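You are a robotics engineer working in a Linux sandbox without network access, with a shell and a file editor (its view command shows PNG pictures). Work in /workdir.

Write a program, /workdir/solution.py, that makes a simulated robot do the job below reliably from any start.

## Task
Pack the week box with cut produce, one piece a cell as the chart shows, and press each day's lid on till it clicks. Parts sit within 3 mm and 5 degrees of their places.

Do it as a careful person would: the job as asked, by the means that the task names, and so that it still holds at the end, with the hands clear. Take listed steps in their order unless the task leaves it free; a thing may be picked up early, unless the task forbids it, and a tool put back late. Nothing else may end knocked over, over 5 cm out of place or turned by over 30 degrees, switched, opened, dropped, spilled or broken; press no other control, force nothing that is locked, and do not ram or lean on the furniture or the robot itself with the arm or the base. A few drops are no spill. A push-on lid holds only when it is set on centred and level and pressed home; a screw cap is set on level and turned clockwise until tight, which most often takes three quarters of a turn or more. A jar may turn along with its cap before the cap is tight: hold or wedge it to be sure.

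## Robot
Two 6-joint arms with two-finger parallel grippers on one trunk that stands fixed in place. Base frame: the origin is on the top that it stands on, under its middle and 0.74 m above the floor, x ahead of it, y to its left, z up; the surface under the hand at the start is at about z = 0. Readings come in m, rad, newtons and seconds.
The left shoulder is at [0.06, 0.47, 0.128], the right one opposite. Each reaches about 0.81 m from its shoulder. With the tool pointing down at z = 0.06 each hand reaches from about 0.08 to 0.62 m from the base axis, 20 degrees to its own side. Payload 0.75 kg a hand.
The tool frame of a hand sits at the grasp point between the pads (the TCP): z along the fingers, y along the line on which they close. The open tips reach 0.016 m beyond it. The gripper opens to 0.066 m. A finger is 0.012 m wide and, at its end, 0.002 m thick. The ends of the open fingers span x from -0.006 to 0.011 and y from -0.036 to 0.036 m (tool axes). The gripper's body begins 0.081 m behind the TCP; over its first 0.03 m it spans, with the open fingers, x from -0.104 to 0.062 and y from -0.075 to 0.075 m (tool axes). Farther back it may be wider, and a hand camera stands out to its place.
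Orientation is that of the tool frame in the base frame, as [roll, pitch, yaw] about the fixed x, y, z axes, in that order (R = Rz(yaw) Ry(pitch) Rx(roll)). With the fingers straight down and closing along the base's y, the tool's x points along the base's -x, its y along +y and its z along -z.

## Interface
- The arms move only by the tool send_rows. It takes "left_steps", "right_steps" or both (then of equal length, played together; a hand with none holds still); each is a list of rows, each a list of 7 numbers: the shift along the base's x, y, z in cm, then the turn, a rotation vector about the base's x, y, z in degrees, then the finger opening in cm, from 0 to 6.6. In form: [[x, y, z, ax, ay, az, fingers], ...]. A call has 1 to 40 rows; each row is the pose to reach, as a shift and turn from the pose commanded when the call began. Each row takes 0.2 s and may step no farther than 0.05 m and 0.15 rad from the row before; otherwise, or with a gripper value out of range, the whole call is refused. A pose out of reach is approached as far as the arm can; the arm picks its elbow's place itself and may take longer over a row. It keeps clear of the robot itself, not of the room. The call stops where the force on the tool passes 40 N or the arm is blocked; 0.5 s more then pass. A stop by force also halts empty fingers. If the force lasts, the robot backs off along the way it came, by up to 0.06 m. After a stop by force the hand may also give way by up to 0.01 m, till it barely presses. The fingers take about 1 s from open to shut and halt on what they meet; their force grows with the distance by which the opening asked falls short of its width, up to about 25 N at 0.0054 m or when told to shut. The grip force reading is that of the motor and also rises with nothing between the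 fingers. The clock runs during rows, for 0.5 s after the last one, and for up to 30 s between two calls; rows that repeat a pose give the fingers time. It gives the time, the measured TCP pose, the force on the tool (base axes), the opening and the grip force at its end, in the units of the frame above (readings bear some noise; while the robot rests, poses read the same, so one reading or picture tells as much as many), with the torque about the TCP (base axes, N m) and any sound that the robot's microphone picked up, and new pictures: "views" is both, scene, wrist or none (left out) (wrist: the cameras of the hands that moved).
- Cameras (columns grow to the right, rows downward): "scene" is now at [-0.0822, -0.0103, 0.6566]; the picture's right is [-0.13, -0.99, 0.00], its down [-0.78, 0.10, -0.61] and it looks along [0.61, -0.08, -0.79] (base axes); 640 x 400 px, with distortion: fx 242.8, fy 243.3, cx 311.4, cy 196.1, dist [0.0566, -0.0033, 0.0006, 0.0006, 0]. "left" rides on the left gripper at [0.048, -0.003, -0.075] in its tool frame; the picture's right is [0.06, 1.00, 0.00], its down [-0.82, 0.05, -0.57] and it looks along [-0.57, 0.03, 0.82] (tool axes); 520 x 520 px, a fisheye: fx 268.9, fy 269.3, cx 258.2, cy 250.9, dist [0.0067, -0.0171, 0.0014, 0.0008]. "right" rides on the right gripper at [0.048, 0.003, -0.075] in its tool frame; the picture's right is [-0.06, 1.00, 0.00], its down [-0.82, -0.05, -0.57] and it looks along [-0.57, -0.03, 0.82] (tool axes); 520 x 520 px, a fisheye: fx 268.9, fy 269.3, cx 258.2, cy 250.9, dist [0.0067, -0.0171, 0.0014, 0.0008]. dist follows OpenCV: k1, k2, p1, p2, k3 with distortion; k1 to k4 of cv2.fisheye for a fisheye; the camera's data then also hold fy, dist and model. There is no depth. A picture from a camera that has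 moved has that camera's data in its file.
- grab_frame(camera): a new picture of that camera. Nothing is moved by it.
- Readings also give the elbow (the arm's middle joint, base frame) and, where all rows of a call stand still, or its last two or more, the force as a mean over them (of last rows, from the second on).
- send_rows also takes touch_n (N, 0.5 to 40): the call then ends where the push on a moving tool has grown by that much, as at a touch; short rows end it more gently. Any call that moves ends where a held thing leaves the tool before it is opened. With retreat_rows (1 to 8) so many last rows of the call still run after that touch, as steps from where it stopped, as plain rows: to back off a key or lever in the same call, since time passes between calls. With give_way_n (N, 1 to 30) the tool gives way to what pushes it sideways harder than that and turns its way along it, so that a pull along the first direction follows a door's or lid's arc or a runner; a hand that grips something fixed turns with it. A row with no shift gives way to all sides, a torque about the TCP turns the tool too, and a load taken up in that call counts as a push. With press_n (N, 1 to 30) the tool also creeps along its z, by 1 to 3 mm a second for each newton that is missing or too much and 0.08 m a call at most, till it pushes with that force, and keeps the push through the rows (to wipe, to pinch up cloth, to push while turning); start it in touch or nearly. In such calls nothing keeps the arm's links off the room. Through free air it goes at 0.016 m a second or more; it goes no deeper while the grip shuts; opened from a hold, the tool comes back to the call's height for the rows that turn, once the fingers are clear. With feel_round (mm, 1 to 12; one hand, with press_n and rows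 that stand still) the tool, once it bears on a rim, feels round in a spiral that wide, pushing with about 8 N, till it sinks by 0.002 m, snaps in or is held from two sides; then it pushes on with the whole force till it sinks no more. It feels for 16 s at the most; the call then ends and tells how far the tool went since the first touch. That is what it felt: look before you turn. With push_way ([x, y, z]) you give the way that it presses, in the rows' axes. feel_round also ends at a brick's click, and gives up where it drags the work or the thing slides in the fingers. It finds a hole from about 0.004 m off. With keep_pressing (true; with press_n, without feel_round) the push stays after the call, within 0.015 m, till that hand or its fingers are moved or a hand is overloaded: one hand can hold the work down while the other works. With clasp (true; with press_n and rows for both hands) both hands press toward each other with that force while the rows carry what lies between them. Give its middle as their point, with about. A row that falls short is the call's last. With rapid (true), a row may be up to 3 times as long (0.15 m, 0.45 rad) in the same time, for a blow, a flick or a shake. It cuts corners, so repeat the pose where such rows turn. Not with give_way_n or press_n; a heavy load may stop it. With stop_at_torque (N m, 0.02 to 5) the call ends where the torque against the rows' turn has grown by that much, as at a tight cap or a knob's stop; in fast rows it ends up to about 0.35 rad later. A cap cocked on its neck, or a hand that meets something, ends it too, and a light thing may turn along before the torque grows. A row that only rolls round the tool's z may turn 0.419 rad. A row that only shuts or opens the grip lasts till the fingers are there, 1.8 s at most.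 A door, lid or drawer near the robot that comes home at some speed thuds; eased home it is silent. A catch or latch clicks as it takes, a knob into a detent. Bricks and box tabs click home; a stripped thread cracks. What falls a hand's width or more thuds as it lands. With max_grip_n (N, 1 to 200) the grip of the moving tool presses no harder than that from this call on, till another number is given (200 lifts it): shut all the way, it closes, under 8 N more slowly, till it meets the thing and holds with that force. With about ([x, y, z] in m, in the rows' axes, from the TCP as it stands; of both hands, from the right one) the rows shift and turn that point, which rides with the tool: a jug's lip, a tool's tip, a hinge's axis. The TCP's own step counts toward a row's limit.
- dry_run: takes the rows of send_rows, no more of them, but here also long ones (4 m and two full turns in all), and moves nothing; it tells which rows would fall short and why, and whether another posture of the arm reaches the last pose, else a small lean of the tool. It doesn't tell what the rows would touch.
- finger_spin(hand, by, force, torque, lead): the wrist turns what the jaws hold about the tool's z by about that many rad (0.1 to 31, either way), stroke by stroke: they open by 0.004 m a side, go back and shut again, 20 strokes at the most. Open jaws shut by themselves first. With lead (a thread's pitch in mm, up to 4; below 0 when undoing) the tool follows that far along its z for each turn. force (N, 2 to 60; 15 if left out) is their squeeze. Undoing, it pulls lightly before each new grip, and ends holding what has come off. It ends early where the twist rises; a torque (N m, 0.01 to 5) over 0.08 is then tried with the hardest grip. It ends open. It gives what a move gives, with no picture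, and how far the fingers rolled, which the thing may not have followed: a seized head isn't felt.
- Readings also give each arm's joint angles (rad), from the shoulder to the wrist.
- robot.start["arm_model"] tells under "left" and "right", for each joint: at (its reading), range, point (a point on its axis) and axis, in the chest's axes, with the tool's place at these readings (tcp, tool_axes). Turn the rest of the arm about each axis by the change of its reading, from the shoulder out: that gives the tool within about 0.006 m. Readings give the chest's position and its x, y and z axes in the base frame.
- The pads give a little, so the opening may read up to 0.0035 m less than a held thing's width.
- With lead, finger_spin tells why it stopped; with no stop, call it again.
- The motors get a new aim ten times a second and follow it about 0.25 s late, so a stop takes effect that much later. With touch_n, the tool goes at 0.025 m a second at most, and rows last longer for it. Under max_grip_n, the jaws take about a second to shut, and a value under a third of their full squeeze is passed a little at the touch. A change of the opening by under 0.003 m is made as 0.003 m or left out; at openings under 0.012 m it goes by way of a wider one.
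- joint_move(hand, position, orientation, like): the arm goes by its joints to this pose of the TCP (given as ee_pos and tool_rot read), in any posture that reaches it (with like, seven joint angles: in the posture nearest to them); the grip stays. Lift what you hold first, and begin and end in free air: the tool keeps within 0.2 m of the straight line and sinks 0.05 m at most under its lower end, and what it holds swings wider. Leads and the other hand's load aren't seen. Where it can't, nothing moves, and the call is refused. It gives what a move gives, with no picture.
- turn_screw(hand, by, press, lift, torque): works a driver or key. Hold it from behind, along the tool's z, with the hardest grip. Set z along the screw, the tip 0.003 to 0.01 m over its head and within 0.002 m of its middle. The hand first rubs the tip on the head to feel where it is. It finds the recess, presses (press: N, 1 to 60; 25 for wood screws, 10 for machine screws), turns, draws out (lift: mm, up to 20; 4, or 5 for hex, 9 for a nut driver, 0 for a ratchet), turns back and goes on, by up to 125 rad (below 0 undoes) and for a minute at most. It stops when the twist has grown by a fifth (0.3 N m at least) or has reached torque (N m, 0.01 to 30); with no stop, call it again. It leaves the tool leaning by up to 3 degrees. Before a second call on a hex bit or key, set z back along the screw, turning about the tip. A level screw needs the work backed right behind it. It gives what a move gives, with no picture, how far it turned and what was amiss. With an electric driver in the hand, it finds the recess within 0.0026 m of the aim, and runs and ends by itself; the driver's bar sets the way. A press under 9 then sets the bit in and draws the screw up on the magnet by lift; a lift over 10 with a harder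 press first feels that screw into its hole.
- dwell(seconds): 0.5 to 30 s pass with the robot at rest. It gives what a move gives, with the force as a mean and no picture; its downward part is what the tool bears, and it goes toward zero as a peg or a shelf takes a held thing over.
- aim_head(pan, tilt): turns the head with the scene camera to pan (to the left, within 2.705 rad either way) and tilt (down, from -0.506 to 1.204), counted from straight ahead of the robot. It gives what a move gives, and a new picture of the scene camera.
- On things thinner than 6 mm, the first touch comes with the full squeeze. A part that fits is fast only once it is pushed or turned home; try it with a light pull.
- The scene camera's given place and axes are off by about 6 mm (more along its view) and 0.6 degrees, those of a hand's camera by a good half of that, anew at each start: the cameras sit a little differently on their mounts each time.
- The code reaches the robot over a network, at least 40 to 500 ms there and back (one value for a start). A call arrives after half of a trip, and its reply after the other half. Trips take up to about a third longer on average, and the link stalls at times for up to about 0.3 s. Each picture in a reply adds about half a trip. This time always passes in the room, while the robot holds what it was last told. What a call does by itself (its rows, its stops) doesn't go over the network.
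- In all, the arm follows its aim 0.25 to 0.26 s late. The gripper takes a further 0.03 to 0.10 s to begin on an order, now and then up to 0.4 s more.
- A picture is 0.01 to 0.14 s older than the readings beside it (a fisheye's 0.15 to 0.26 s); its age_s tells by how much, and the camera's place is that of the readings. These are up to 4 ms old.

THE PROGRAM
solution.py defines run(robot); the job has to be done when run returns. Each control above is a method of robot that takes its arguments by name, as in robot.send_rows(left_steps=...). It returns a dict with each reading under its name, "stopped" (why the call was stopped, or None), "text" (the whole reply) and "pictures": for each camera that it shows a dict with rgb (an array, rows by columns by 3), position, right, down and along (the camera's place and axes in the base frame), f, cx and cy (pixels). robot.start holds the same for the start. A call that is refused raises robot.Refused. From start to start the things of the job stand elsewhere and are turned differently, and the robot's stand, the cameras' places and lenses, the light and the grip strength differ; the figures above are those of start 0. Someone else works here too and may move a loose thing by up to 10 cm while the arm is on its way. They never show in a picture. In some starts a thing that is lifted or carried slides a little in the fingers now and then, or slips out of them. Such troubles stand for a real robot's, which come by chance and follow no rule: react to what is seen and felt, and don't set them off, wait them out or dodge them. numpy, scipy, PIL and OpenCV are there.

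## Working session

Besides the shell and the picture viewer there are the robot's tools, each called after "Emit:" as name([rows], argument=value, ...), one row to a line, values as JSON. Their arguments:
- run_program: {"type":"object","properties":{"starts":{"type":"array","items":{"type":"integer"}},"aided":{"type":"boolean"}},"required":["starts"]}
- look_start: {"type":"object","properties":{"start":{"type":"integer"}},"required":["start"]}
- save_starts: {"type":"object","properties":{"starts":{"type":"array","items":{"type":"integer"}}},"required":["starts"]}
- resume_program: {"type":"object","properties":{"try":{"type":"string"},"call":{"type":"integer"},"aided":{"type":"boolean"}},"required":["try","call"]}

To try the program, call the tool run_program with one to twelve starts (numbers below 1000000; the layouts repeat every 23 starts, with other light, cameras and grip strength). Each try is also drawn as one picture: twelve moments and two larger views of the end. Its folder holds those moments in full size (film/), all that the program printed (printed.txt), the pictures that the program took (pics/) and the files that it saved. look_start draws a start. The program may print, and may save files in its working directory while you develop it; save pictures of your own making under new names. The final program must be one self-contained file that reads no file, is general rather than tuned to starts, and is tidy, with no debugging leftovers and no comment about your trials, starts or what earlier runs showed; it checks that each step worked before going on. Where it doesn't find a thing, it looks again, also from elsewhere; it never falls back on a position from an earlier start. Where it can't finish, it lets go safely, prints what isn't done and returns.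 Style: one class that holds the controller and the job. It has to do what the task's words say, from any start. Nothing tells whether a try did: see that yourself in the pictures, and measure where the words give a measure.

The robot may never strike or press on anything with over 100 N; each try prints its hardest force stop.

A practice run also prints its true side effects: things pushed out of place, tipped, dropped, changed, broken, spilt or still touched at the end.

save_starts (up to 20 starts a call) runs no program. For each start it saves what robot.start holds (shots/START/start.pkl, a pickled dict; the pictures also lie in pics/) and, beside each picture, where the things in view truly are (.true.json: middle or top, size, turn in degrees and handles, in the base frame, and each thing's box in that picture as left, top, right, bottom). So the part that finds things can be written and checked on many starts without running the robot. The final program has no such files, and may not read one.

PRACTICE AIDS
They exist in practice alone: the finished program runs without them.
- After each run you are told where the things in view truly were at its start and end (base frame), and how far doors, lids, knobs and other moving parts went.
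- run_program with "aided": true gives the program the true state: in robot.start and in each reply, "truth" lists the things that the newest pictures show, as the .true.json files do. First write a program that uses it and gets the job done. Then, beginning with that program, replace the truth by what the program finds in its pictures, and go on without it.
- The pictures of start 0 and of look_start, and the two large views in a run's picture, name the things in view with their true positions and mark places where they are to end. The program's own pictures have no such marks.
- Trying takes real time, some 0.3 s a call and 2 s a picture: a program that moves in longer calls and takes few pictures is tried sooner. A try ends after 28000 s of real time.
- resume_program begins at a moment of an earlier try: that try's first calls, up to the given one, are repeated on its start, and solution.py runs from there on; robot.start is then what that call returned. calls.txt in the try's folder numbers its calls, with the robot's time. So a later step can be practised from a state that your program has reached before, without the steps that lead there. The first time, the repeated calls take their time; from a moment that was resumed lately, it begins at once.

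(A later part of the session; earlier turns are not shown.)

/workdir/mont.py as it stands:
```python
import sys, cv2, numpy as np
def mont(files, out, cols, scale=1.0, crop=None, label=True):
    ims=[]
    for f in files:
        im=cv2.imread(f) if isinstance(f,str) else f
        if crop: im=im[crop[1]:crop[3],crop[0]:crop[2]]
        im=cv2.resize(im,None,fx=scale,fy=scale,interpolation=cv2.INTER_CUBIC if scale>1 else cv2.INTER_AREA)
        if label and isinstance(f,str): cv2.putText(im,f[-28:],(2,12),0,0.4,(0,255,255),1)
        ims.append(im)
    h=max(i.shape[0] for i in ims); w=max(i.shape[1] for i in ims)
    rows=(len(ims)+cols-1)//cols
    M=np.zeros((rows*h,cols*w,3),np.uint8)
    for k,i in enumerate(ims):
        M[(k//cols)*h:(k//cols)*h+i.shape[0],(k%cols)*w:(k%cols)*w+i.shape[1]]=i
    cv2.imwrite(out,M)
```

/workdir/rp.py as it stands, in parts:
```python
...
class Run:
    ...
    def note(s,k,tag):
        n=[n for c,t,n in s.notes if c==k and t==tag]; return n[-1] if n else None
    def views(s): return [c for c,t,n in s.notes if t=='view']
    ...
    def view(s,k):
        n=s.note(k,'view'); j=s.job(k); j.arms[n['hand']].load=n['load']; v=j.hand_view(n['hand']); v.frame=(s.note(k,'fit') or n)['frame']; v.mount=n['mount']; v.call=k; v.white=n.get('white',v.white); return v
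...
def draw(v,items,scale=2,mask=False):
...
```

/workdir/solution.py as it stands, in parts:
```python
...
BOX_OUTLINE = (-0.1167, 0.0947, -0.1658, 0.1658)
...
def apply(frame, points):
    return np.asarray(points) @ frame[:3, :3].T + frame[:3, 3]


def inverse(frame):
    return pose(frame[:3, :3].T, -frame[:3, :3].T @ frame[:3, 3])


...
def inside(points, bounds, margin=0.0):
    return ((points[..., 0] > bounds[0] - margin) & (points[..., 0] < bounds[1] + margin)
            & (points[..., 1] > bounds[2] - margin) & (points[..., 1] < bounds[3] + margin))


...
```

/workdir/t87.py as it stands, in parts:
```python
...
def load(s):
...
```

```bash
cd /workdir && python3 -c "
from mont import mont
P='runs/036_start1003/pics/'
mont([P+n+'_right.png' for n in '636 638 640 646 648 650 652 655 657 663 665 667 669 671 673 679'.split()],'/tmp/m1.png',4,0.75,None)
"; cat e12.py; cat e8.py; cat dbg.py; sed -n '1,200p' src/h_lids.py | tail -75
```

```text
import builtins
class Clumsy(Logged):
    drops=0
    def pick(self, grasp):
        super().pick(grasp)
        if not hasattr(self,'rng'): self.rng=np.random.default_rng(int(1e5*abs(self.robot.start['left_ee_pos'][1]))+SEED); self.dropped=[]
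        hand=grasp.hand
        if self.drops<7 and self.rng.random()<.3:
            self.drops+=1; here=self.where(hand); u=self.rng.random(); what='tray'
            if u<TABLE_SHARE:
                x=self.rng.uniform(-.17,.02); to=apply(self.box,[x,self.rng.uniform(.1,.17) if x<-.14 else BOX_OUTLINE[3]+.03,0]); what='table'
                to=self.within_reach(hand,hand_pose((*to[:2],here[2,3]),self.bearing(hand,to)[0]+self.rng.uniform(-.8,.8),grasp.tilt)); self.move(hand,to); self.lost_at=to[:3,3]
            else:
                try: self.move(hand,self.within_reach(hand,here@twist(np.r_[self.rng.uniform(-.45,.45,2),0,0,0,0])),free=False)
                except Setback: pass
            self.say('DROP',what,grasp.piece.kind,self.where(hand)[:3,3].round(3)); self.let_go(hand,FULL_OPENING); raise Setback('dropped')
    def close_full_days(self): pass
SEED=1; TABLE_SHARE=.3
def run(robot):
    def body(j):
        j.run(); j.robot.grab_frame(camera='scene')
    p=builtins.print; globals()['print']=lambda *a: None if str(a[0]).startswith(('Setback','Not done')) else p(*a)
    debug_run(robot,body,Clumsy)
def run(robot):
    def body(j):
        j.run(); j.robot.grab_frame(camera='scene')
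    debug_run(robot,body)


# ================= practice only
import pickle as _pickle, time as _time, traceback as _tb
class Recorder:
    def __init__(s, robot):
        s._r = robot; s.start = robot.start; s.Refused = robot.Refused; s.calls = [('start', {}, s._lean(robot.start))]; s.notes = []
        s.truth = robot.start.get('truth')
    def _lean(s, r):
        if not isinstance(r, dict): return r
        r = dict(r)
        if r.get('pictures'): r['pictures'] = {k: {a: b for a, b in p.items() if a != 'rgb'} for k, p in r['pictures'].items()}
        return r
    def __getattr__(s, name):
        f = getattr(s._r, name)
        def call(**kw):
            r = f(**kw); s.calls.append((name, kw, s._lean(r)))
            if isinstance(r, dict) and r.get('truth'): s.truth = r['truth']
            return r
        return call
    def note(s, tag, **kw): s.notes.append((len(s.calls) - 1, tag, kw))
    def dump(s): _pickle.dump((s.calls, s.notes), open('log.pkl', 'wb'))
def true_box(t):
    b = [x for x in t or [] if x['name'] == 'week box']
    return flat(*b[0]['centre'][:2], rad(b[0]['yaw'] + 90)) @ flat(.0113, 0, 0) if b else None
class Logged(WeekBoxJob):
    def hand_view(self, hand):
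        v = super().hand_view(hand); v.call = len(self.robot.calls) - 1
        self.robot.note('view', hand=hand, frame=v.frame, mount=v.mount, width=self.width(hand), where=self.where(hand), load=self.arms[hand].load, box=self.box, white=v.white)
        return v
    def keep_fit(self, view, fit):
        super().keep_fit(view, fit); view.fit = fit
        self.robot.note('fit', hand=view.hand, frame=view.frame, state=self.state.copy(), doubt=self.doubt.copy(), share=fit.share, in_view=fit.visible, surprise=fit.surprise)
    def say(self, *a):
        self.robot.note('say', text=' '.join(str(x) for x in a))
    def true_near(self, kind, place):
        T = [t for t in self.robot.truth or [] if t['name'].startswith(kind)]
        return min(T, key=lambda t: np.linalg.norm(np.array(t['centre'][:2]) - place[:2])) if T else None
    def shape_no(self, p): return [i for i, s in enumerate(SHAPES) if s is p.shape][0]
    def snapshot(self):
        self.robot.note('state', pieces=[(self.shape_no(p), p.frame.copy(), p.score) for p in self.pieces], packed=set(self.packed), closed=set(self.closed), tray=self.tray, card=self.card, lids=dict(self.lids), chart=dict(self.chart), state=self.state.copy(), doubt=self.doubt.copy(), lost_at=self.lost_at, right_edge=self.right_edge, phantoms=list(self.phantoms), failed=list(self.failed), arms=_pickle.loads(_pickle.dumps(self.arms)))
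    def free_hands(self):
        super().free_hands(); self.snapshot()
    def vs_truth(self, seen):
        t = self.true_near(seen.kind, seen.frame[:3, 3])
        if t is None: return 'no truth'
        self.robot.note('vs', kind=seen.kind, shape=self.shape_no(seen), frame=seen.frame, score=seen.score, truth=t, box=self.box, tbox=true_box(self.robot.truth), examined=seen.is_examined)
        tb = true_box(self.robot.truth); c = np.array(t['centre'])
        return 'true %.0f t%d' % (1000 * np.linalg.norm(c[:2] - seen.frame[:2, 3]), t['tilt'])
    def look_at_piece(self, grasp):
        n = len(self.robot.calls); seen = super().look_at_piece(grasp); hand, piece = grasp.hand, grasp.piece
        if len(self.robot.calls) - n < 6 and seen: self.say('look', hand, piece.kind, '%s %.2f off %.0f' % ('' if seen.shape.usual else '*%d' % self.shape_no(seen), seen.score, 1000 * distance(seen.frame, piece.frame)), self.vs_truth(seen))
        return seen
    def anchor(self, hand):
        a = self.where(hand); n = len(self.robot.calls); super().anchor(hand); self.robot.note('anchor', hand=hand, moved=difference(self.where(hand), a), done=len(self.robot.calls) > n, force=self.reading[hand + '_contact_force'], stopped=self.reading.get('stopped'))
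    def examine(self, hand, piece):
        seen = super().examine(hand, piece)
        self.say('exam', piece.kind, '%d %.2f' % (self.shape_no(piece), piece.score), piece.frame[:3, 3].round(3), '>', seen and '%d %.2f z%.0f %s' % (self.shape_no(seen), seen.score, 1000 * seen.frame[2, 3], self.vs_truth(seen))); return seen
    def send(self, hand, commands, **o):
        ok = super().send(hand, commands, **o); a = self.arms[hand]
        self.robot.note('sent', hand=hand, command=a.command.copy(), adrift=not ok, guarded=bool(o), load=a.load is not None, bias=a.bias.copy(), slack=a.slack.copy(), commands=[c.copy() for c in commands[-4:]]); return ok
    def lower(self, hand, goal, beyond=0.0):
        left = super().lower(hand, goal, beyond); self.robot.note('lower', left=left, hand=hand); return left
    def presence(self, hand, piece):
        s = super().presence(hand, piece); self.say('presence %s %.2f' % (piece.kind, s)); return s
    def pick(self, grasp):
        self.say('pick', grasp.hand, grasp.piece.kind, grasp.goal[:3, 3].round(3), 'h%.0f t%.0f' % (np.degrees(wrap(yaw_of(grasp.goal) + np.pi)), np.degrees(grasp.tilt)), 'c%.1f' % grasp.cost)
        super().pick(grasp); self.say('held %.1f hang %.1f' % (grasp.held * 1000, grasp.hang * 1000))
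    def check_cell(self, hand, cell):
        self.say('cell', cell); super().check_cell(hand, cell); self.robot.note('cell', cell=cell, kind=self.chart[cell])
    def remember(self, found):
        before = list(self.pieces); super().remember(found)
        if self.packed or len(before) > 10: self.say('found', [(p.kind, self.shape_no(p), p.frame[:3, 3].round(3).tolist(), round(float(p.score), 2)) for p in self.pieces if not any(distance(p.frame, b.frame) < .01 for b in before)], 'missing', self.missing())
    def spot_lid(self, day, around, *a):
        ok = super().spot_lid(day, around, *a); self.say('spot', day, ok and (1000 * difference(self.lids[day], around)).round(0))
        if ok: self.robot.note('held', lid=self.lids[day])
        return ok
    def carry_lid(self, grasp, held):
        self.robot.note('held', lid=self.where('right') @ held); super().carry_lid(grasp, held)
    def aim_lid(self, grasp, follow):
        goal, seen = super().aim_lid(grasp, follow); self.say('aim', grasp.day, seen, (1000 * difference(goal, self.where('right'))).round(1), 'slid', (1000 * difference(grasp.grip @ inverse(goal) @ self.seat(grasp.day), np.eye(4))).round(0)); return goal, seen
    def persist(self, tries, step, *a):
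        def wrapped(*a):
            try: step(*a)
            except Setback as s: self.say('SETBACK', s); raise
        super().persist(tries, wrapped, *a)
def debug_run(robot, body, cls=Logged):
    np.set_printoptions(suppress=True, linewidth=200)
    R = Recorder(robot); j = cls(R)
    try: body(j)
    except Exception as e: print(_tb.format_exc()[-500:])
    finally: R.dump(); print(len(j.packed), len(j.closed), j.reading['time_s'], len(R.calls))
            way.insert(0, self.box @ flat(0, BOX_OUTLINE[2] - 0.05, 0, LID_CARRY) @ grasp.grip)
        self.travel(hand, *way, height=LID_CARRY)
        for nudge in LID_NUDGES:
            self.set_lid_on(grasp, nudge)
            for _ in range(8):
                if self.clicked or self.reading[hand + "_contact_force"][2] > LID_PUSH:
                    break
                self.send(hand, [shifted(arm.command, z=-depth) for depth in (0.002, 0.004, 0.005, 0.005)])
            self.move(hand, self.where(hand), free=False)
            if self.clicked:
                return
            self.move(hand, shifted(self.where(hand), z=0.05), step=0.012)
        raise Setback(f"{DAYS[grasp.day]}'s lid doesn't click")

    def close(self, day):
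        hand = "right"
        if day in self.closed:
            return
        grasp = self.take_lid(day)
        self.clicked = False
        try:
            self.press_lid(grasp)
        except Setback:
            self.lost_at = self.where(hand)[:3, 3]
            if not self.clicked:
                if self.holds_lid(grasp):
                    self.travel(hand, shifted(grasp.goal, z=0.03), height=LID_CARRY + grasp.grip[2, 3])
                    self.lower(hand, grasp.goal)
                    self.lids[day] = grasp.goal @ inverse(grasp.grip)
                raise
        self.closed.add(day)
        self.let_go(hand, grasp.opening)
        self.rise(hand, 0.14)
        self.set_fingers(hand, FULL_OPENING, rows=4)
        self.check_lid(day)

    def check_lid(self, day):
        """Looks whether a lid is on its seat. One that has clicked holds the box, and is never lifted again."""
        for turned in rad([0, -50]):
            if turned:
                middle = self.seat(day)[:3, 3]
                self.overlook("right", middle, self.bearing("right", middle)[0] + turned, 0.17)
            view, doubt = self.check_box("right"), (0.01, 0.01, 0.03, 0.003, 0.003, 0.002)
            lid, share = fit_lid(view, view.mask, self.seat(day), doubt, (5, 3, 2, 1.5))
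            if share > 0.5 and distance(lid, self.seat(day)) < 0.003:
                return
        print(f"{DAYS[day]}'s lid has clicked, but isn't seen on its seat.")

    # ------------------------------------------------------------ the job

    def persist(self, tries, step, *arguments):
        """Does a step, and after a setback does it again."""
        for _ in range(tries):
            try:
                self.free_hands()
                return step(*arguments)
            except Setback as setback:
                print(f"Setback: {setback}.")
        raise GiveUp(f"{tries} setbacks in a row")

    def prepare(self):
        head_view = self.find_things()
        self.calibrate("right")
        self.read_chart(head_view)
        self.calibrate("left")
        self.survey_tray()

    def pack(self):
        self.persist(3, self.prepare)
        for _ in range(4 * len(self.chart)):
            if self.packed != self.chart.keys():
                self.persist(12, self.pack_next)

    def close_full_days(self):
        for day in range(len(DAYS)):
```

View /tmp/m1.png

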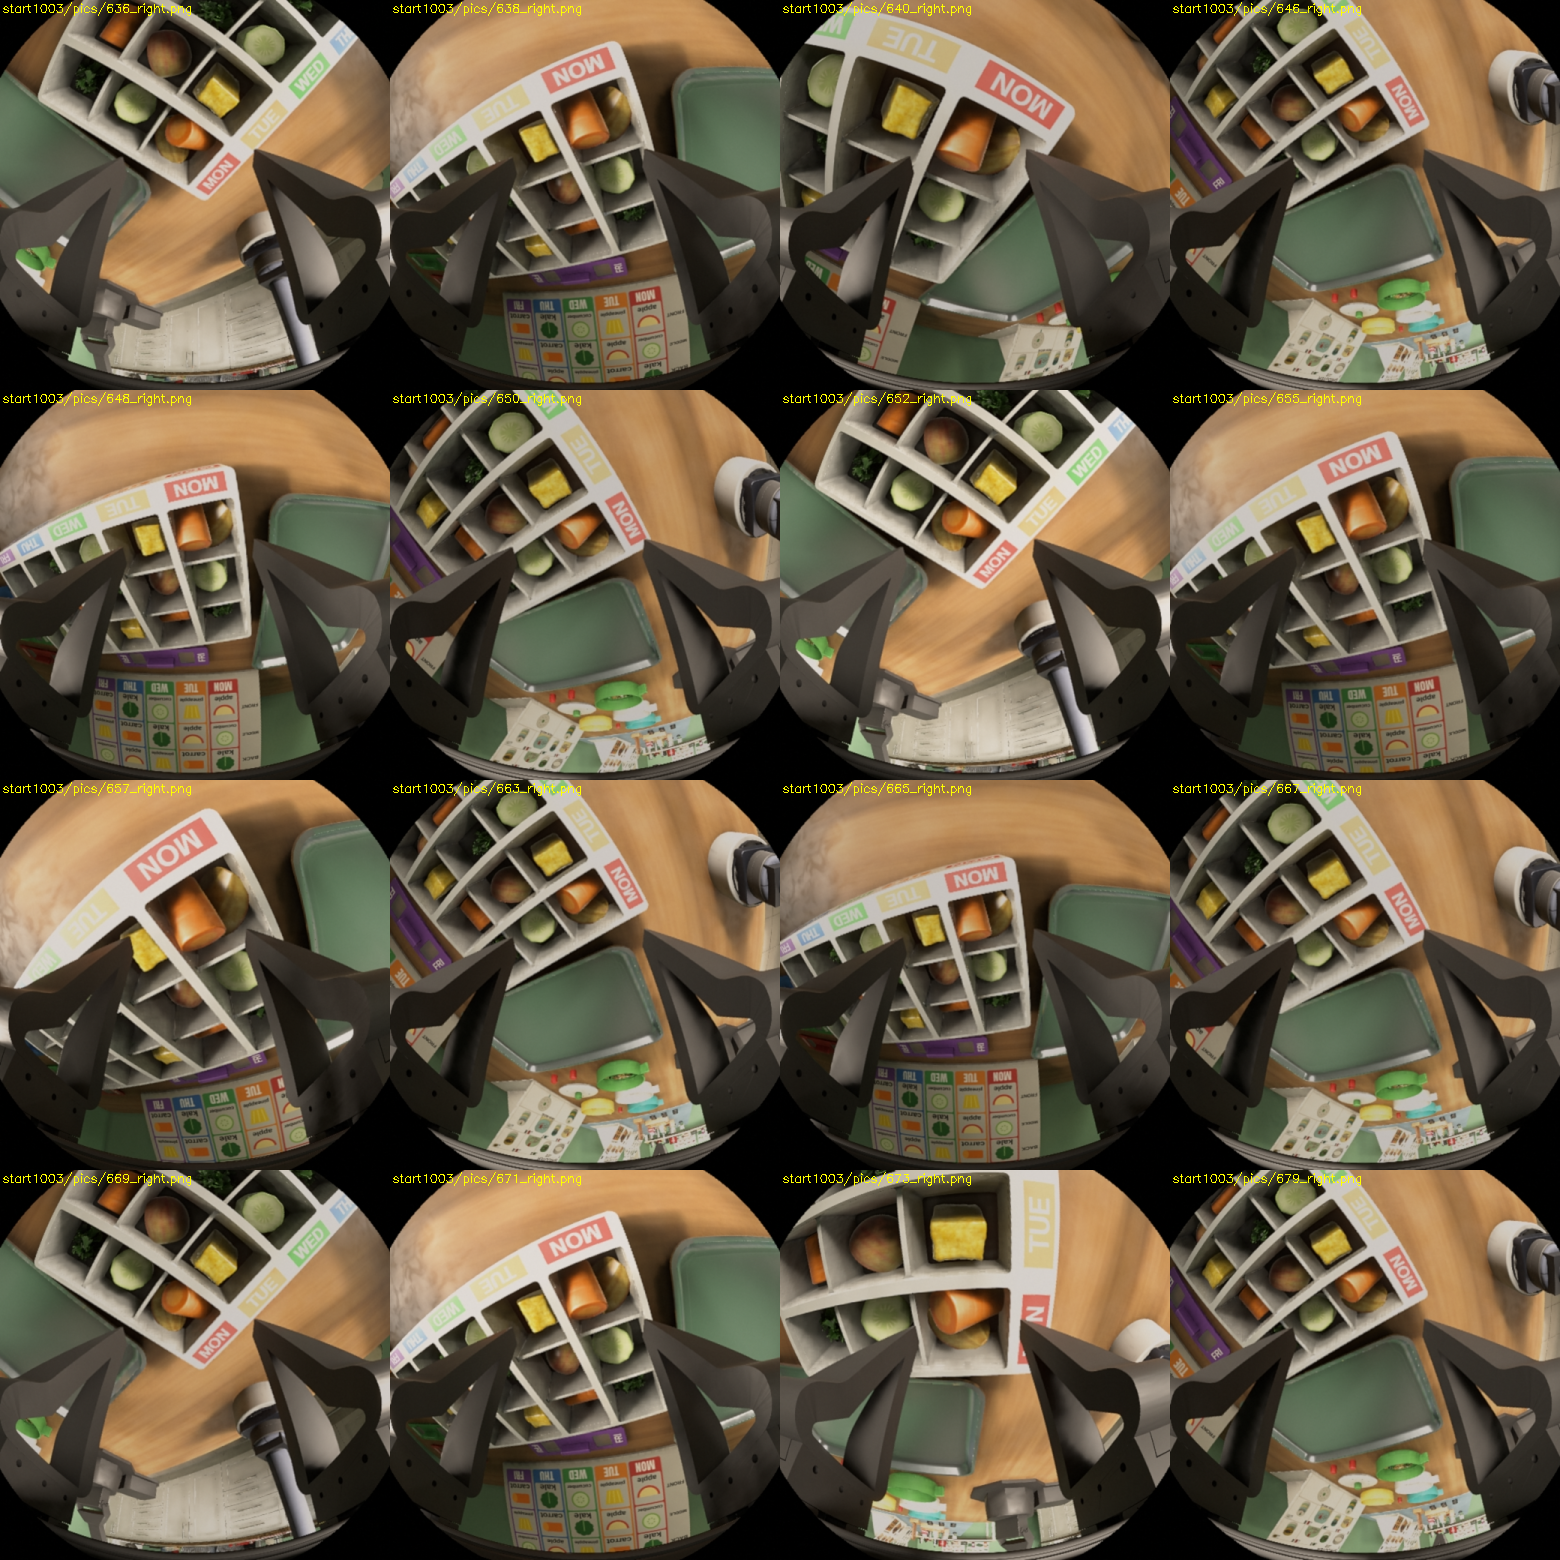

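```bash
cd /workdir && ls runs | sed 's/_.*//' | uniq -c | tr '\n' ' '; cat > sl.py <<'E'
import pickle,glob,sys,numpy as np
from solution import *
n=0
for f in sorted(glob.glob('runs/*/log.pkl')):
    try: calls,notes=pickle.load(open(f,'rb'))
    except Exception as e: continue
    box=None; boxes={i:kw['box'] for i,t,kw in notes if t=='view' and 'box' in kw}
    says=[(i,kw['text']) for i,t,kw in notes if t=='say']
    picks=sum(s.startswith('held') for i,s in says); n+=picks
    for i,(name,kw,r) in enumerate(calls):
        if i in boxes: box=boxes[i]
        if isinstance(r,dict) and r.get('stopped') and 'left the tool' in r['stopped']:
            hand='left' if 'left hand' in r['stopped'] else 'right'
            p=np.array(r[hand+'_ee_pos'])
            last=[s for k,s in says if k<=i and s.startswith(('pick','aim','spot'))][-1:]
            q=apply(inverse(box),p) if box is not None else p
            print(f.split('/')[1],i,picks,hand,r['stopped'][11:17],q.round(3),'OVERBOX' if inside(q,BOX_OUTLINE) else '',last[0][:22] if last else '')
print(n)
E
python3 sl.py
```

```text
      1 003       1 004       2 005       2 006       2 007       2 008      12 009       3 010       6 011       1 012       1 013       2 014       2 015       6 016       1 017       1 018       2 019       1 020      10 021       3 022       2 023       6 024       2 025       4 026       3 027       6 028       6 033       4 034      10 035      10 036 007_start4 36 0 left row 3  [-0.071  0.335  0.06 ]  
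008_start4 102 0 left row 3  [-0.089  0.411  0.065]  
008_start4 134 0 left row 3  [-0.081  0.348  0.063]  
008_start5 65 0 left row 4  [-0.036  0.327  0.065]  
008_start5 98 0 left row 3  [-0.034  0.401  0.065]  
008_start5 131 0 left row 4  [-0.029  0.335  0.067]  
010_start1 150 7 left row 8  [0.021 0.346 0.115]  pick left cucumber [0.
010_start2 130 6 left row 9  [0.064 0.074 0.098] OVERBOX pick left carrot [0.35
011_start1 127 5 left row 6  [-0.029  0.247  0.094]  pick left carrot [0.34
011_start3 192 9 left row 4  [0.17  0.349 0.083]  pick left kale [0.5   
011_start5 204 10 left row 5  [0.038 0.333 0.102]  pick left pineapple [0
016_start2 366 24 left row 9  [0.071 0.386 0.123]  pick left pineapple [0
016_start5 149 24 left row 8  [0.164 0.335 0.112]  pick left cucumber [0.
016_start5 441 24 left row 9  [0.163 0.406 0.114]  pick left cucumber [0.
021_start48 387 24 left row 5  [0.068 0.392 0.094]  pick left pineapple [0
021_start53 281 28 left row 8  [-0.062  0.322  0.107]  pick left carrot [0.28
021_start53 435 28 left row 7  [-0.164  0.265  0.103]  pick left carrot [0.28
021_start57 369 23 right row 7  [-0.142  0.265  0.097]  pick right carrot [0.1
024_start54 56 4 left row 3  [-0.084  0.22   0.023]  pick left apple [0.237
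026_start57 65 29 left row 8  [0.051 0.28  0.116]  pick left cucumber [0.
026_start57 201 29 left row 1  [-0.107  0.332  0.028]  pick left apple [0.202
026_start57 292 29 left row 9  [-0.068  0.299  0.112]  pick left cucumber [0.
026_start61 81 24 left row 6  [0.163 0.228 0.103]  pick left cucumber [0.
026_start61 490 24 left row 12 [-0.005  0.264  0.026]  pick left apple [0.265
027_start53 245 30 right row 3  [-0.195  0.246  0.058]  pick right apple [0.14
027_start61 96 29 left row 6  [0.156 0.232 0.105]  pick left cucumber [0.
027_start61 188 29 left row 8  [0.052 0.264 0.12 ]  pick left pineapple [0
027_start61 460 29 right row 19 [ 0.061 -0.064  0.104] OVERBOX pick right apple [0.24
028_start65 199 23 left row 9  [-0.027  0.32   0.118]  pick left pineapple [0
028_start67 360 25 left row 9  [0.035 0.388 0.1  ]  pick left carrot [0.37
028_start68 94 24 left row 6  [0.039 0.251 0.113]  pick left pineapple [0
033_start75 378 25 right row 5  [-0.102  0.247  0.089]  pick right carrot [0.2
035_start136 170 26 right row 6  [-0.077  0.226  0.104]  pick right cucumber [0
035_start136 255 26 right row 7  [0.049 0.135 0.109] OVERBOX pick right pineapple [
035_start144 147 25 left row 1  [-0.113  0.333  0.021]  pick left apple [0.25 
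035_start149 76 25 left row 10 [0.071 0.181 0.104]  pick left kale [0.422 
035_start149 421 25 left row 6  [0.043 0.42  0.109]  pick left cucumber [0.
1205
```

```bash
cd /workdir && cp solution.py solution_v5.py && cat runs/036_start1000/pics/009_right.json | head -c 600; echo; cat rp.py; cat > vf.py <<'E'
# for unaided runs: the hand pictures at the start of the lid phase
import sys,glob,os,json,re,cv2,numpy as np
from mont import mont
ims=[]
for d in sorted(glob.glob('runs/%s*'%sys.argv[1])):
    if len(sys.argv)>2 and d.split('start')[1] not in sys.argv[2:]: continue
    fs=sorted(glob.glob(d+'/pics/*_right.png'),key=lambda f:int(os.path.basename(f).split('_')[0]))
    J=[json.load(open(f[:-4]+'.json')) for f in fs]
    # first picture with a coloured lid held: count from the end is unreliable, so list camera heights
    print(d,[(os.path.basename(f)[:3],np.round(j['position'],2).tolist()) for f,j in list(zip(fs,J))[-30:-18]])
    break
E
python3 vf.py 036
```

```text
{"position": [0.2636, -0.1612, 0.3008], "right": [0.01, 0.9999, 0.0087], "down": [0.706, -0.0132, 0.7082], "along": [0.7081, -0.001, -0.7061], "f": 268.9, "cx": 258.2, "cy": 250.9, "fy": 269.3, "dist": [0.0067, -0.0171, 0.0014, 0.0008], "model": "fisheye", "age_s": 0.207}
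import pickle, glob, sys, os, numpy as np, cv2, time, json
from mont import mont
np.set_printoptions(suppress=True,linewidth=200,precision=4)
def source(): return ''.join(open(p).read() for p in sorted(glob.glob('/workdir/src/[a-y]_*.py')))
exec(source()); exec(open('/workdir/dbg.py').read())
class Run:
    def __init__(s,d):
        s.d=d if os.path.isdir(d) else sorted(glob.glob('/workdir/runs/'+d+'*'))[0]; s.calls,s.notes=pickle.load(open(s.d+'/log.pkl','rb'))
        nums=sorted({int(os.path.basename(f).split('_')[0]) for f in glob.glob(s.d+'/pics/*.png')}); ks=[k for k,c in enumerate(s.calls) if isinstance(c[2],dict) and c[2].get('pictures')]
        if len(nums)!=len(ks): print('picture count',len(nums),len(ks))
        s.num=dict(zip(ks,nums))
    def reply(s,k):
        r=dict(s.calls[k][2])
        if r.get('pictures'):
            r['pictures']={c:dict(p,rgb=cv2.imread(f'{s.d}/pics/{s.num[k]:03d}_{c}.png')[...,::-1].copy()) for c,p in r['pictures'].items()}
        return r
    def reading(s,k):
        while 'time_s' not in s.calls[k][2]: k-=1
        return s.calls[k][2]
    def note(s,k,tag):
        n=[n for c,t,n in s.notes if c==k and t==tag]; return n[-1] if n else None
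    def views(s): return [c for c,t,n in s.notes if t=='view']
    def job(s,k=0,cls=None):
        """a job object as it stood at call k"""
        R=SimpleNamespace(start=s.reply(0),calls=[],note=lambda *a,**k:None); j=(cls or WeekBoxJob)(R); s.seek(j,k)
        f=[n for c,t,n in s.notes if c<k and t=='fit']
        if f: j.state=f[-1]['state'].copy(); j.doubt=f[-1]['doubt'].copy() if 'doubt' in f[-1] else j.doubt
        return j
    def seek(s,j,k):
        j.reading=s.reading(k); j.robot.grab_frame=lambda camera: s.reply(k)
    def view(s,k):
        n=s.note(k,'view'); j=s.job(k); j.arms[n['hand']].load=n['load']; v=j.hand_view(n['hand']); v.frame=(s.note(k,'fit') or n)['frame']; v.mount=n['mount']; v.call=k; v.white=n.get('white',v.white); return v
    def truth(s,k):
        return s.calls[k][2].get('truth')
def draw(v,items,scale=2,mask=False):
    im=v.rgb[...,::-1].copy()
    if mask: im=(im*(0.5+0.5*v.mask[...,None])).astype(np.uint8)
    im=cv2.resize(im,None,fx=scale,fy=scale,interpolation=cv2.INTER_CUBIC)
    for P,col in items:
        for p in project(v,np.asarray(P).reshape(-1,3)):
            cv2.circle(im,(int((p[0]+.5)*scale*8-4),int((p[1]+.5)*scale*8-4)),6,col,-1,cv2.LINE_AA,3)
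    return im
runs/036_start1000 [('497', [0.61, -0.49, 0.21]), ('499', [0.59, -0.49, 0.16]), ('501', [0.59, -0.49, 0.13]), ('509', [0.25, -0.02, 0.21]), ('511', [0.25, -0.02, 0.16]), ('521', [0.25, -0.02, 0.23]), ('523', [0.18, -0.46, 0.21]), ('525', [0.19, -0.45, 0.16]), ('527', [0.18, -0.45, 0.13]), ('533', [0.3, -0.11, 0.22]), ('536', [0.3, -0.11, 0.17]), ('547', [0.3, -0.11, 0.23])]
```

```bash
cd /workdir && sed -n '1,128p' src/h_lids.py; tail -32 src/h_lids.py; cat src/d_box.py
```

```text
    # ------------------------------------------------------------ lids

    def seat(self, day):
        return self.box @ flat(0, day_y(day), 0, BOX_TOP - LID_PLUG)

    def note_lid(self, day, lid):
        self.lids[day] = lid
        self.right_edge = min(self.right_edge, lid[1, 3] - LID_OUTLINE[1] * abs(lid[1, 0]))

    def spot_lid(self, day, around, reach, turns):
        """Looks for a lid near this pose from where the right hand is. True if it was found."""
        lid = find_lid(self.hand_view("right"), day, around, reach, turns)
        if lid is None:
            self.lids.pop(day, None)
            self.lost_at = around[:3, 3]
        else:
            self.note_lid(day, lid)
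        return lid is not None

    def search_lid(self, day):
        for turned in rad([0, -50]):
            for centre in self.search_round((-0.1, 0.2, -0.32, 0.13)):
                self.overlook("right", centre, self.bearing("right", centre)[0] + turned, 0.2)
                self.check_box("right")
                if self.spot_lid(day, flat(*centre[:2], 0), 0.15, np.arange(0, 180, 6)):
                    return
        raise GiveUp(f"not found: {DAYS[day]}'s lid")

    def lid_grasp(self, day):
        """The right hand's best pose round a lid's handle: goal in the base frame, grip in that of the lid.

        Close to the arm's base there is only room to take the handle by its ends."""
        hand, lid, seat, ways = "right", self.lids[day], self.seat(day), []
        terrain = self.terrain(lid)
        for turned, heading, tilt in product((0, np.pi), rad([0, 90, -90]), TILTS):
            width, opening = (HANDLE_LENGTH, FULL_OPENING) if heading else (HANDLE_WIDTH, LID_OPENING)
            grip = hand_pose((0, 0, LID_PLATE + 0.001 + 0.006 * abs(tilt)), heading, tilt)
            goal = lid @ flat(0, 0, turned) @ grip
            cost = (self.strain(hand, goal, yaw_of(lid) + turned + heading, tilt, drawn_back(goal, LID_CARRY + 0.012))
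                    + self.strain(hand, seat @ grip, yaw_of(seat) + heading, tilt, shifted(seat, z=0.06) @ grip)
                    + self.crowding(terrain, goal, opening) + 3 * abs(heading)
                    + 0.3 * np.linalg.norm(difference(goal, self.where(hand))[:3]))
            ways.append(SimpleNamespace(
                day=day, goal=goal, grip=grip, heading=heading, width=width, opening=opening, cost=cost))
        best = min(ways, key=lambda way: way.cost)
        if best.cost > HOPELESS:
            self.lost_at = self.lids.pop(day)[:3, 3]
            raise Setback(f"{DAYS[day]}'s lid can't be taken as it lies")
        return best

    def take_lid(self, day):
        """Comes down on a lid's handle, looking on the way, and lifts the lid. Gives the grasp."""
        hand = "right"
        self.make_way_for(hand)
        if day not in self.lids:
            self.search_lid(day)
        for above, reach, turns in ((0.11, 0.1, np.arange(0, 180, 6)), (0.06, 0.012, [-4, 0, 4]), (0.027, 0.006, [0])):
            grasp = self.lid_grasp(day)
            goal = grasp.goal @ pose(position=[0, 0, -above])
            if above > 0.1 or np.linalg.norm(difference(goal, self.where(hand))[:3]) > 0.5:
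                self.travel(hand, self.within_reach(hand, goal), height=LID_CARRY + 0.012, opening=FULL_OPENING)
            else:
                self.move(hand, goal, opening=FULL_OPENING if above > 0.05 else grasp.opening)
            if not self.spot_lid(day, self.lids[day], reach, turns):
                raise Setback(f"{DAYS[day]}'s lid isn't where it was")
        grasp = self.lid_grasp(day)
        self.arms[hand].opening = grasp.opening
        self.settle(hand, grasp.goal @ pose(position=[0, 0, -0.025]))
        self.lost_at = self.lids.pop(day)[:3, 3]
        if self.lower(hand, grasp.goal) > 0.006:
            raise Setback(f"the fingers didn't get down round the handle of {DAYS[day]}'s lid")
        self.set_fingers(hand, 0, rows=8, max_grip_n=LID_GRIP)
        self.carry_lid(grasp, inverse(grasp.grip))
        self.rise(hand, max(LID_CARRY, self.lost_at[2] + 0.04) + grasp.grip[2, 3])
        return grasp

    def holds_lid(self, grasp):
        return self.arms["right"].load is not None and abs(self.width("right") - grasp.width) < 0.0045

    def carry_lid(self, grasp, held):
        """Notes the lid's pose in the hand's frame."""
        plate = plane_points((-0.099, 0.099, -0.033, 0.033), 0.066, LID_PLATE).reshape(-1, 3)
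        self.arms["right"].load = apply(held, plate)
        if not self.holds_lid(grasp):
            raise Setback("the lid isn't in the fingers")

    def aim_lid(self, grasp, follow):
        """Looks at the box and at the lid in the fingers. Gives the hand's pose that would seat the lid."""
        view = self.check_box("right", follow)
        hand_frame = view.frame @ inverse(view.mount)
        doubt = (0.08, 0.008, 0.04, 0.002, 0.008, 0.005) if grasp.heading else (0.008, 0.08, 0.02, 0.008, 0.002, 0.005)
        guesses = [hand_frame @ twist([0, pitch, 0, slid, 0, 0]) @ inverse(grasp.grip)
                   for pitch, slid in ((0, 0), (0, -0.012), (0, 0.012), (-0.2, 0), (0.2, 0))]
        fits = [fit_lid(view, view.open_mask, guess, doubt, (8, 5, 3, 2, 1.5)) for guess in guesses]
        lid, share = max(fits, key=lambda fit: fit[1])
        if share < 0.55:
            raise Setback(f"{DAYS[grasp.day]}'s lid isn't seen in the fingers")
        self.carry_lid(grasp, inverse(hand_frame) @ lid)
        return self.seat(grasp.day) @ inverse(lid) @ hand_frame, view.shows_box

    def set_lid_on(self, grasp, nudge):
        """Lowers the lid on to its column, centred and level."""
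        hand = "right"
        for _ in range(4):
            goal, seen = self.aim_lid(grasp, follow=True)
            if seen and distance(goal, self.where(hand)) < 0.012:
                break
            self.move(hand, self.within_reach(hand, shifted(goal, z=0.06 if seen else 0.1)))
        else:
            raise Setback("the box isn't seen under the lid")
        for height in (0.012, 0.008, 0.008):
            self.move(hand, shifted(goal, z=height), step=0.012)
            goal = shifted(self.aim_lid(grasp, follow=False)[0], *nudge)
            self.settle(hand, shifted(goal, z=0.009), within=0.001, tries=4)
            if not self.clicked:
                self.move(hand, goal, step=0.004, free=False)
            if self.clicked or distance(goal, self.where(hand)) < 0.0015:
                return

    def press_lid(self, grasp):
        """Carries the lid to its column and presses it on until it clicks."""
        hand, arm = "right", self.arms["right"]
        way = [self.within_reach(hand, at_height(self.seat(grasp.day), LID_CARRY + 0.015) @ grasp.grip)]
        if apply(inverse(self.box), self.where(hand)[:3, 3])[1] < BOX_OUTLINE[2] - 0.05:
            way.insert(0, self.box @ flat(0, BOX_OUTLINE[2] - 0.05, 0, LID_CARRY) @ grasp.grip)
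        self.travel(hand, *way, height=LID_CARRY)
        for nudge in LID_NUDGES:
        self.calibrate("left")
        self.survey_tray()

    def pack(self):
        self.persist(3, self.prepare)
        for _ in range(4 * len(self.chart)):
            if self.packed != self.chart.keys():
                self.persist(12, self.pack_next)

    def close_full_days(self):
        for day in range(len(DAYS)):
            if all((day, row) in self.packed for row in range(len(ROWS))):
                self.persist(8, self.close, day)

    def run(self):
        for hand in HANDS:
            self.anchor(hand)
        for stage in (self.pack, self.close_full_days):
            try:
                stage()
            except GiveUp as reason:
                print(f"Giving up: {reason}.")
        try:
            self.free_hands()
            for hand in HANDS:
                self.park(hand)
        except Setback as setback:
            print(f"The hands aren't parked: {setback}.")
        undone = [f"{DAYS[day]}'s {ROWS[row]} cell"
                  for day, row in np.ndindex(len(DAYS), len(ROWS)) if (day, row) not in self.packed]
        undone += [f"{name}'s lid" for day, name in enumerate(DAYS) if day not in self.closed]
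        print("Not done: " + ", ".join(undone) + "." if undone else "The box is packed and all its lids are on.")

    def check_box(self, hand, follow=True):
        """Takes a picture and calibrates by it, following the box if it has moved.

        Gives the view; its shows_box tells whether the box was made out in it."""
        def good(fit):
            return fit.share > 0.5 and fit.surprise < 50 and fit.visible > (150 if follow else 100)

        def fit_afresh(values, box):
            guess = np.r_[values[:12], box[:2, 3], yaw_of(box), values[15:]]
            return self.fit_box(view, (10, 7, 5, 3, 2, 1.5), guess, moved=True)

        view = self.hand_view(hand)
        fit = first = self.fit_box(view, (6, 4, 3, 2, 1.5))
        if follow and fit.visible > 150:
            if not good(fit):
                _, seen = scan_for_box(view, self.box, (0.12, 0.12), rad(np.arange(-30, 31, 3)), self.closed)
                fit = fit_afresh(np.r_[self.state[self.arms[hand].first:][:12], np.zeros(9)], seen)
            for _ in range(3):      # the cells repeat, so a fit may be a whole cell off
                boxes = [flat(*fit.values[12:15]) @ flat(rows * ROW_PITCH, days * DAY_PITCH, 0)
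                         for rows, days in ((0, 0), (1, 0), (-1, 0), (0, 1), (0, -1))]
                scores = [sum(agreement(view, part, inverse(fit.frame) @ box) for part in fit.parts) for box in boxes]
                if max(scores) < scores[0] + 25:
                    break
                fit = fit_afresh(fit.values, boxes[np.argmax(scores)])
        if fit is not first:
            unmoved = self.fit_box(view, (4, 3, 2, 1.5), fit.values)
            if good(unmoved) and unmoved.share > 0.9 * fit.share:
                fit = unmoved
        view.shows_box = good(fit)
        if view.shows_box:
            self.keep_fit(view, fit)
        return view

    def calibrate(self, hand):
        """Shows the empty box to the hand's camera from several sides. Its white gives the camera's colour cast."""
        self.make_way_for(hand)
        views = []
        for x, y, z, heading, tilt in CALIBRATION_POSES[hand]:
            self.move(hand, self.within_reach(hand, self.box @ hand_pose((x, y, z), rad(heading), rad(tilt))))
            views.append(self.check_box(hand))
        if sum(view.shows_box for view in views) < 3:
            raise Setback(f"the {hand} hand's camera doesn't make out the box")
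        self.fit_fingers(hand, views)
        cells = apply(self.box, plane_points((-0.08, 0.08, -0.15, 0.15), 0.01, BOX_TOP).reshape(-1, 3))
        greys = [sample(view.rgb, project(view, cells))[in_view(view, cells)] for view in views]
        greys = np.float32(np.vstack(greys)) + 1
        self.arms[hand].white = np.median(greys / greys[:, 1:2], axis=0)
```

```bash
cd /workdir && cat > vf.py <<'E'
# for unaided runs: the last hand pictures of the cells before the lids
import sys,glob,os,json,re,cv2,numpy as np
from mont import mont
out=[]
num=lambda f:int(os.path.basename(f).split('_')[0])
for d in sorted(glob.glob('runs/%s*'%sys.argv[1])):
    if len(sys.argv)>2 and d.split('start')[1] not in sys.argv[2:]: continue
    fs=sorted(glob.glob(d+'/pics/*_right.png'),key=num)
    ll=max(num(f) for f in glob.glob(d+'/pics/*_left.png'))
    fs=[f for f in fs if num(f)>ll]
    P=[np.array(json.load(open(f[:-4]+'.json'))['position']) for f in fs]
    # the first lid: three looks in a row from nearly one place, sinking
    k=next(i for i in range(len(fs)-2) if P[i][2]>P[i+1][2]+.02>P[i+2][2]+.035 and np.linalg.norm((P[i+1]-P[i+2])[:2])<.03 and P[i+2][2]<.155)
    out+=[fs[max(k-1,0)],fs[k+3]]
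mont(out,'/tmp/vf.png',4,0.9,(40,0,480,330))
E
python3 vf.py 036 1000 1001 1002 1004 1005 1006 1007 1008 1009
```

```text
(no output)
```

View /tmp/vf.png

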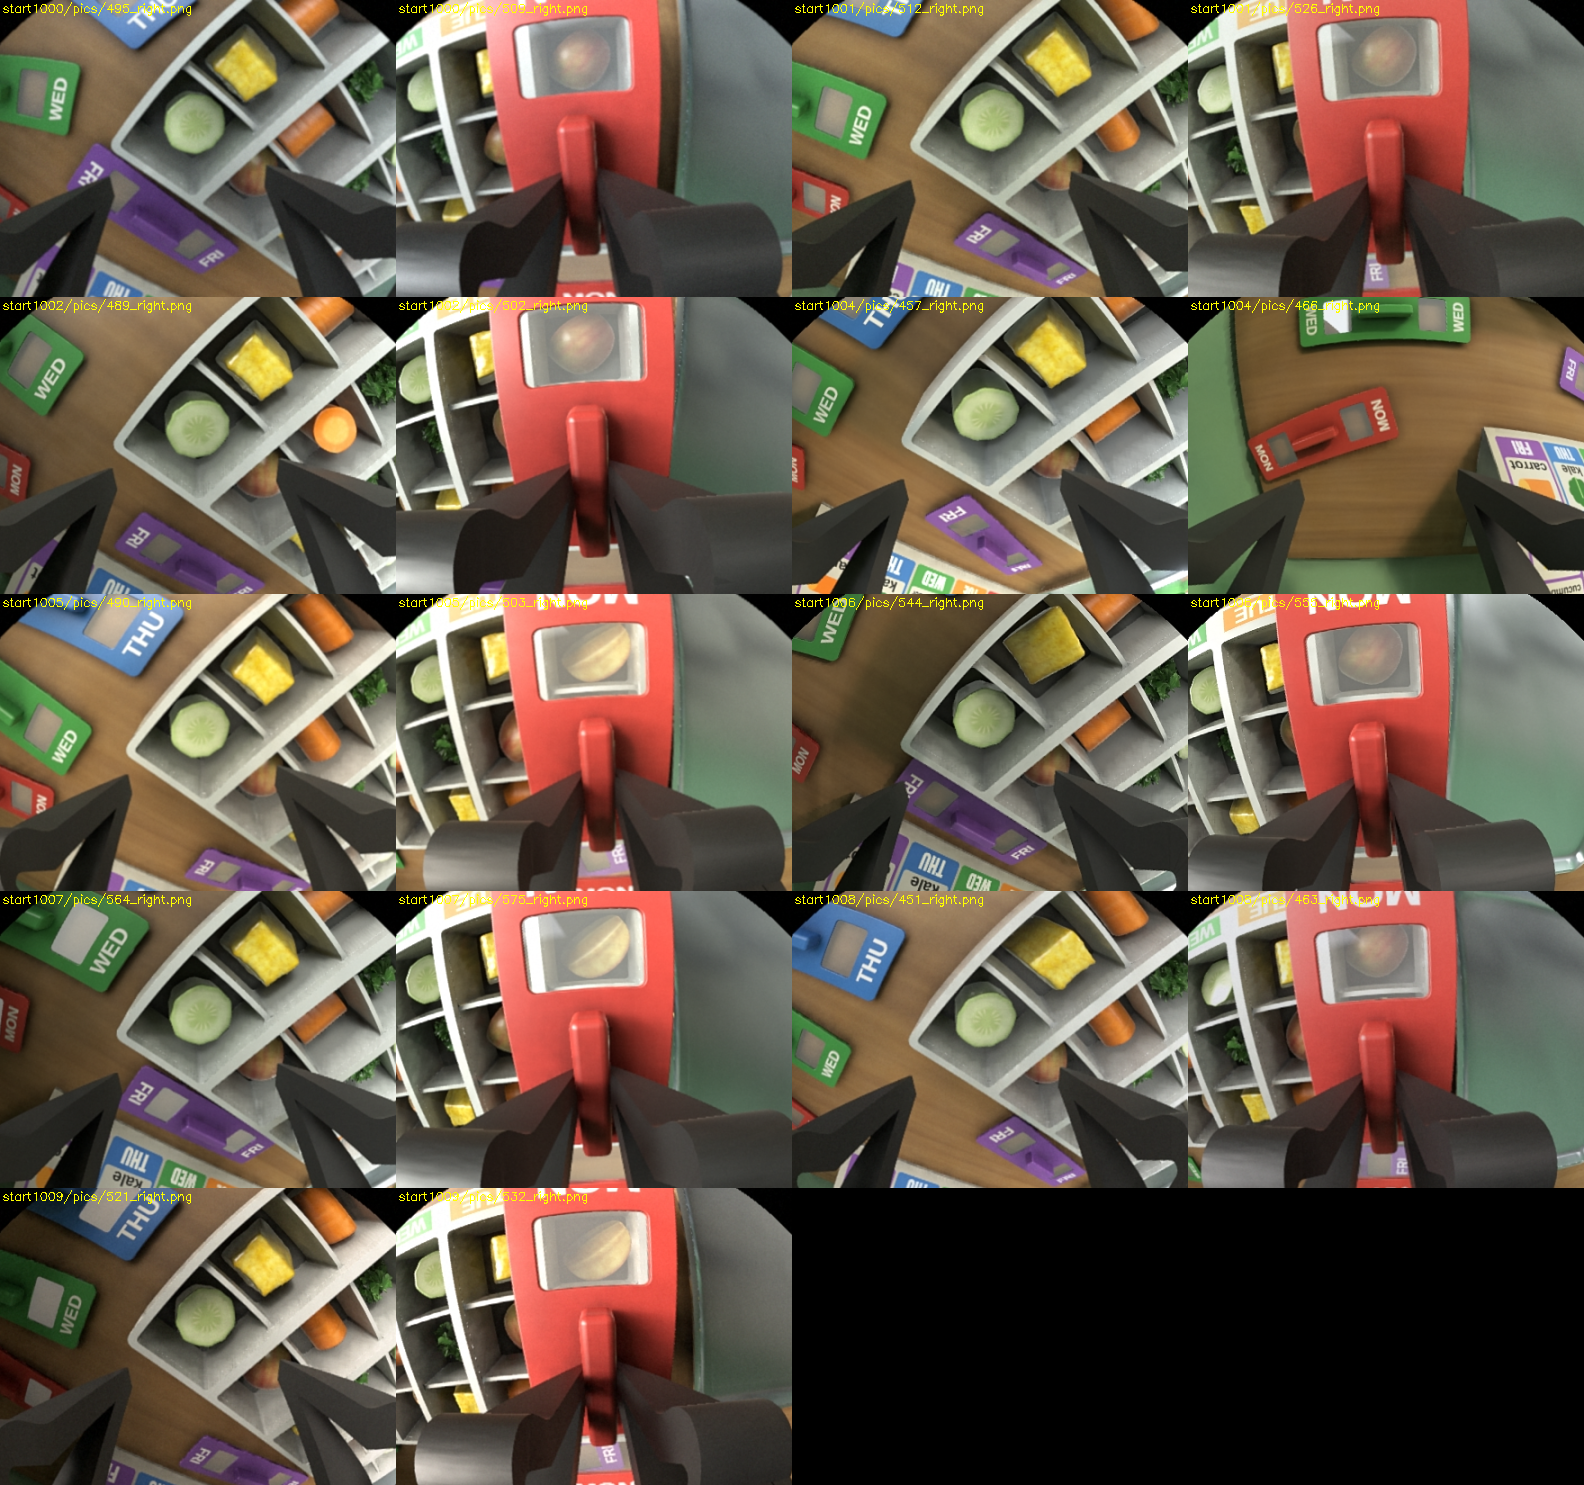

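```bash
cd /workdir && cat > post.py <<'E'
from rp import *
r=Run('035_start127'); ims=[]
for k in r.views():
    n=r.note(k,'view'); f=r.note(k,'fit')
    if not f: continue
    fr=f['frame']; p=apply(inverse(fr),[0,0,0.05])
    if p[2]>0 and np.hypot(*p[:2])/p[2]<1.3 and np.linalg.norm(p)<.33:
        v=r.view(k); a=np.linspace(0,2*np.pi,30)
        ring=lambda R,z: np.stack([R*np.cos(a),R*np.sin(a),0*a+z],1)
        ims.append(draw(v,[(ring(.05,0),(0,0,255)),(ring(.03,.1),(0,255,0)),(ring(.03,.2),(255,0,0)),([[0,0,z] for z in np.arange(0,.3,.02)],(0,255,255))],1))
print(len(ims)); mont(ims[::max(len(ims)//6,1)][:6],'/tmp/m1.png',3)
E
python3 post.py; python3 - <<'E'
import glob,json,numpy as np
B=[]
for f in sorted(glob.glob('/workdir/shots/*/pics/*scene.true.json'))[:200]:
    t=json.load(open(f)); t=t if isinstance(t,list) else t.get('things',t)
    for x in t:
        if x['name']=='week box': B.append(x['centre'][:2]+[x['yaw']+90])
B=np.array(B); print(len(B),B.min(0),B.max(0))
E
```

```text
0
120 [ 0.248 -0.258 -8.   ] [ 0.343 -0.142 11.   ]Traceback (most recent call last):
  File "/workdir/post.py", line 11, in <module>
    print(len(ims)); mont(ims[::max(len(ims)//6,1)][:6],'/tmp/m1.png',3)
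                     ~~~~^^^^^^^^^^^^^^^^^^^^^^^^^^^^^^^^^^^^^^^^^^^^^^^
  File "/workdir/mont.py", line 10, in mont
    h=max(i.shape[0] for i in ims); w=max(i.shape[1] for i in ims)
ValueError: max() iterable argument is empty
```

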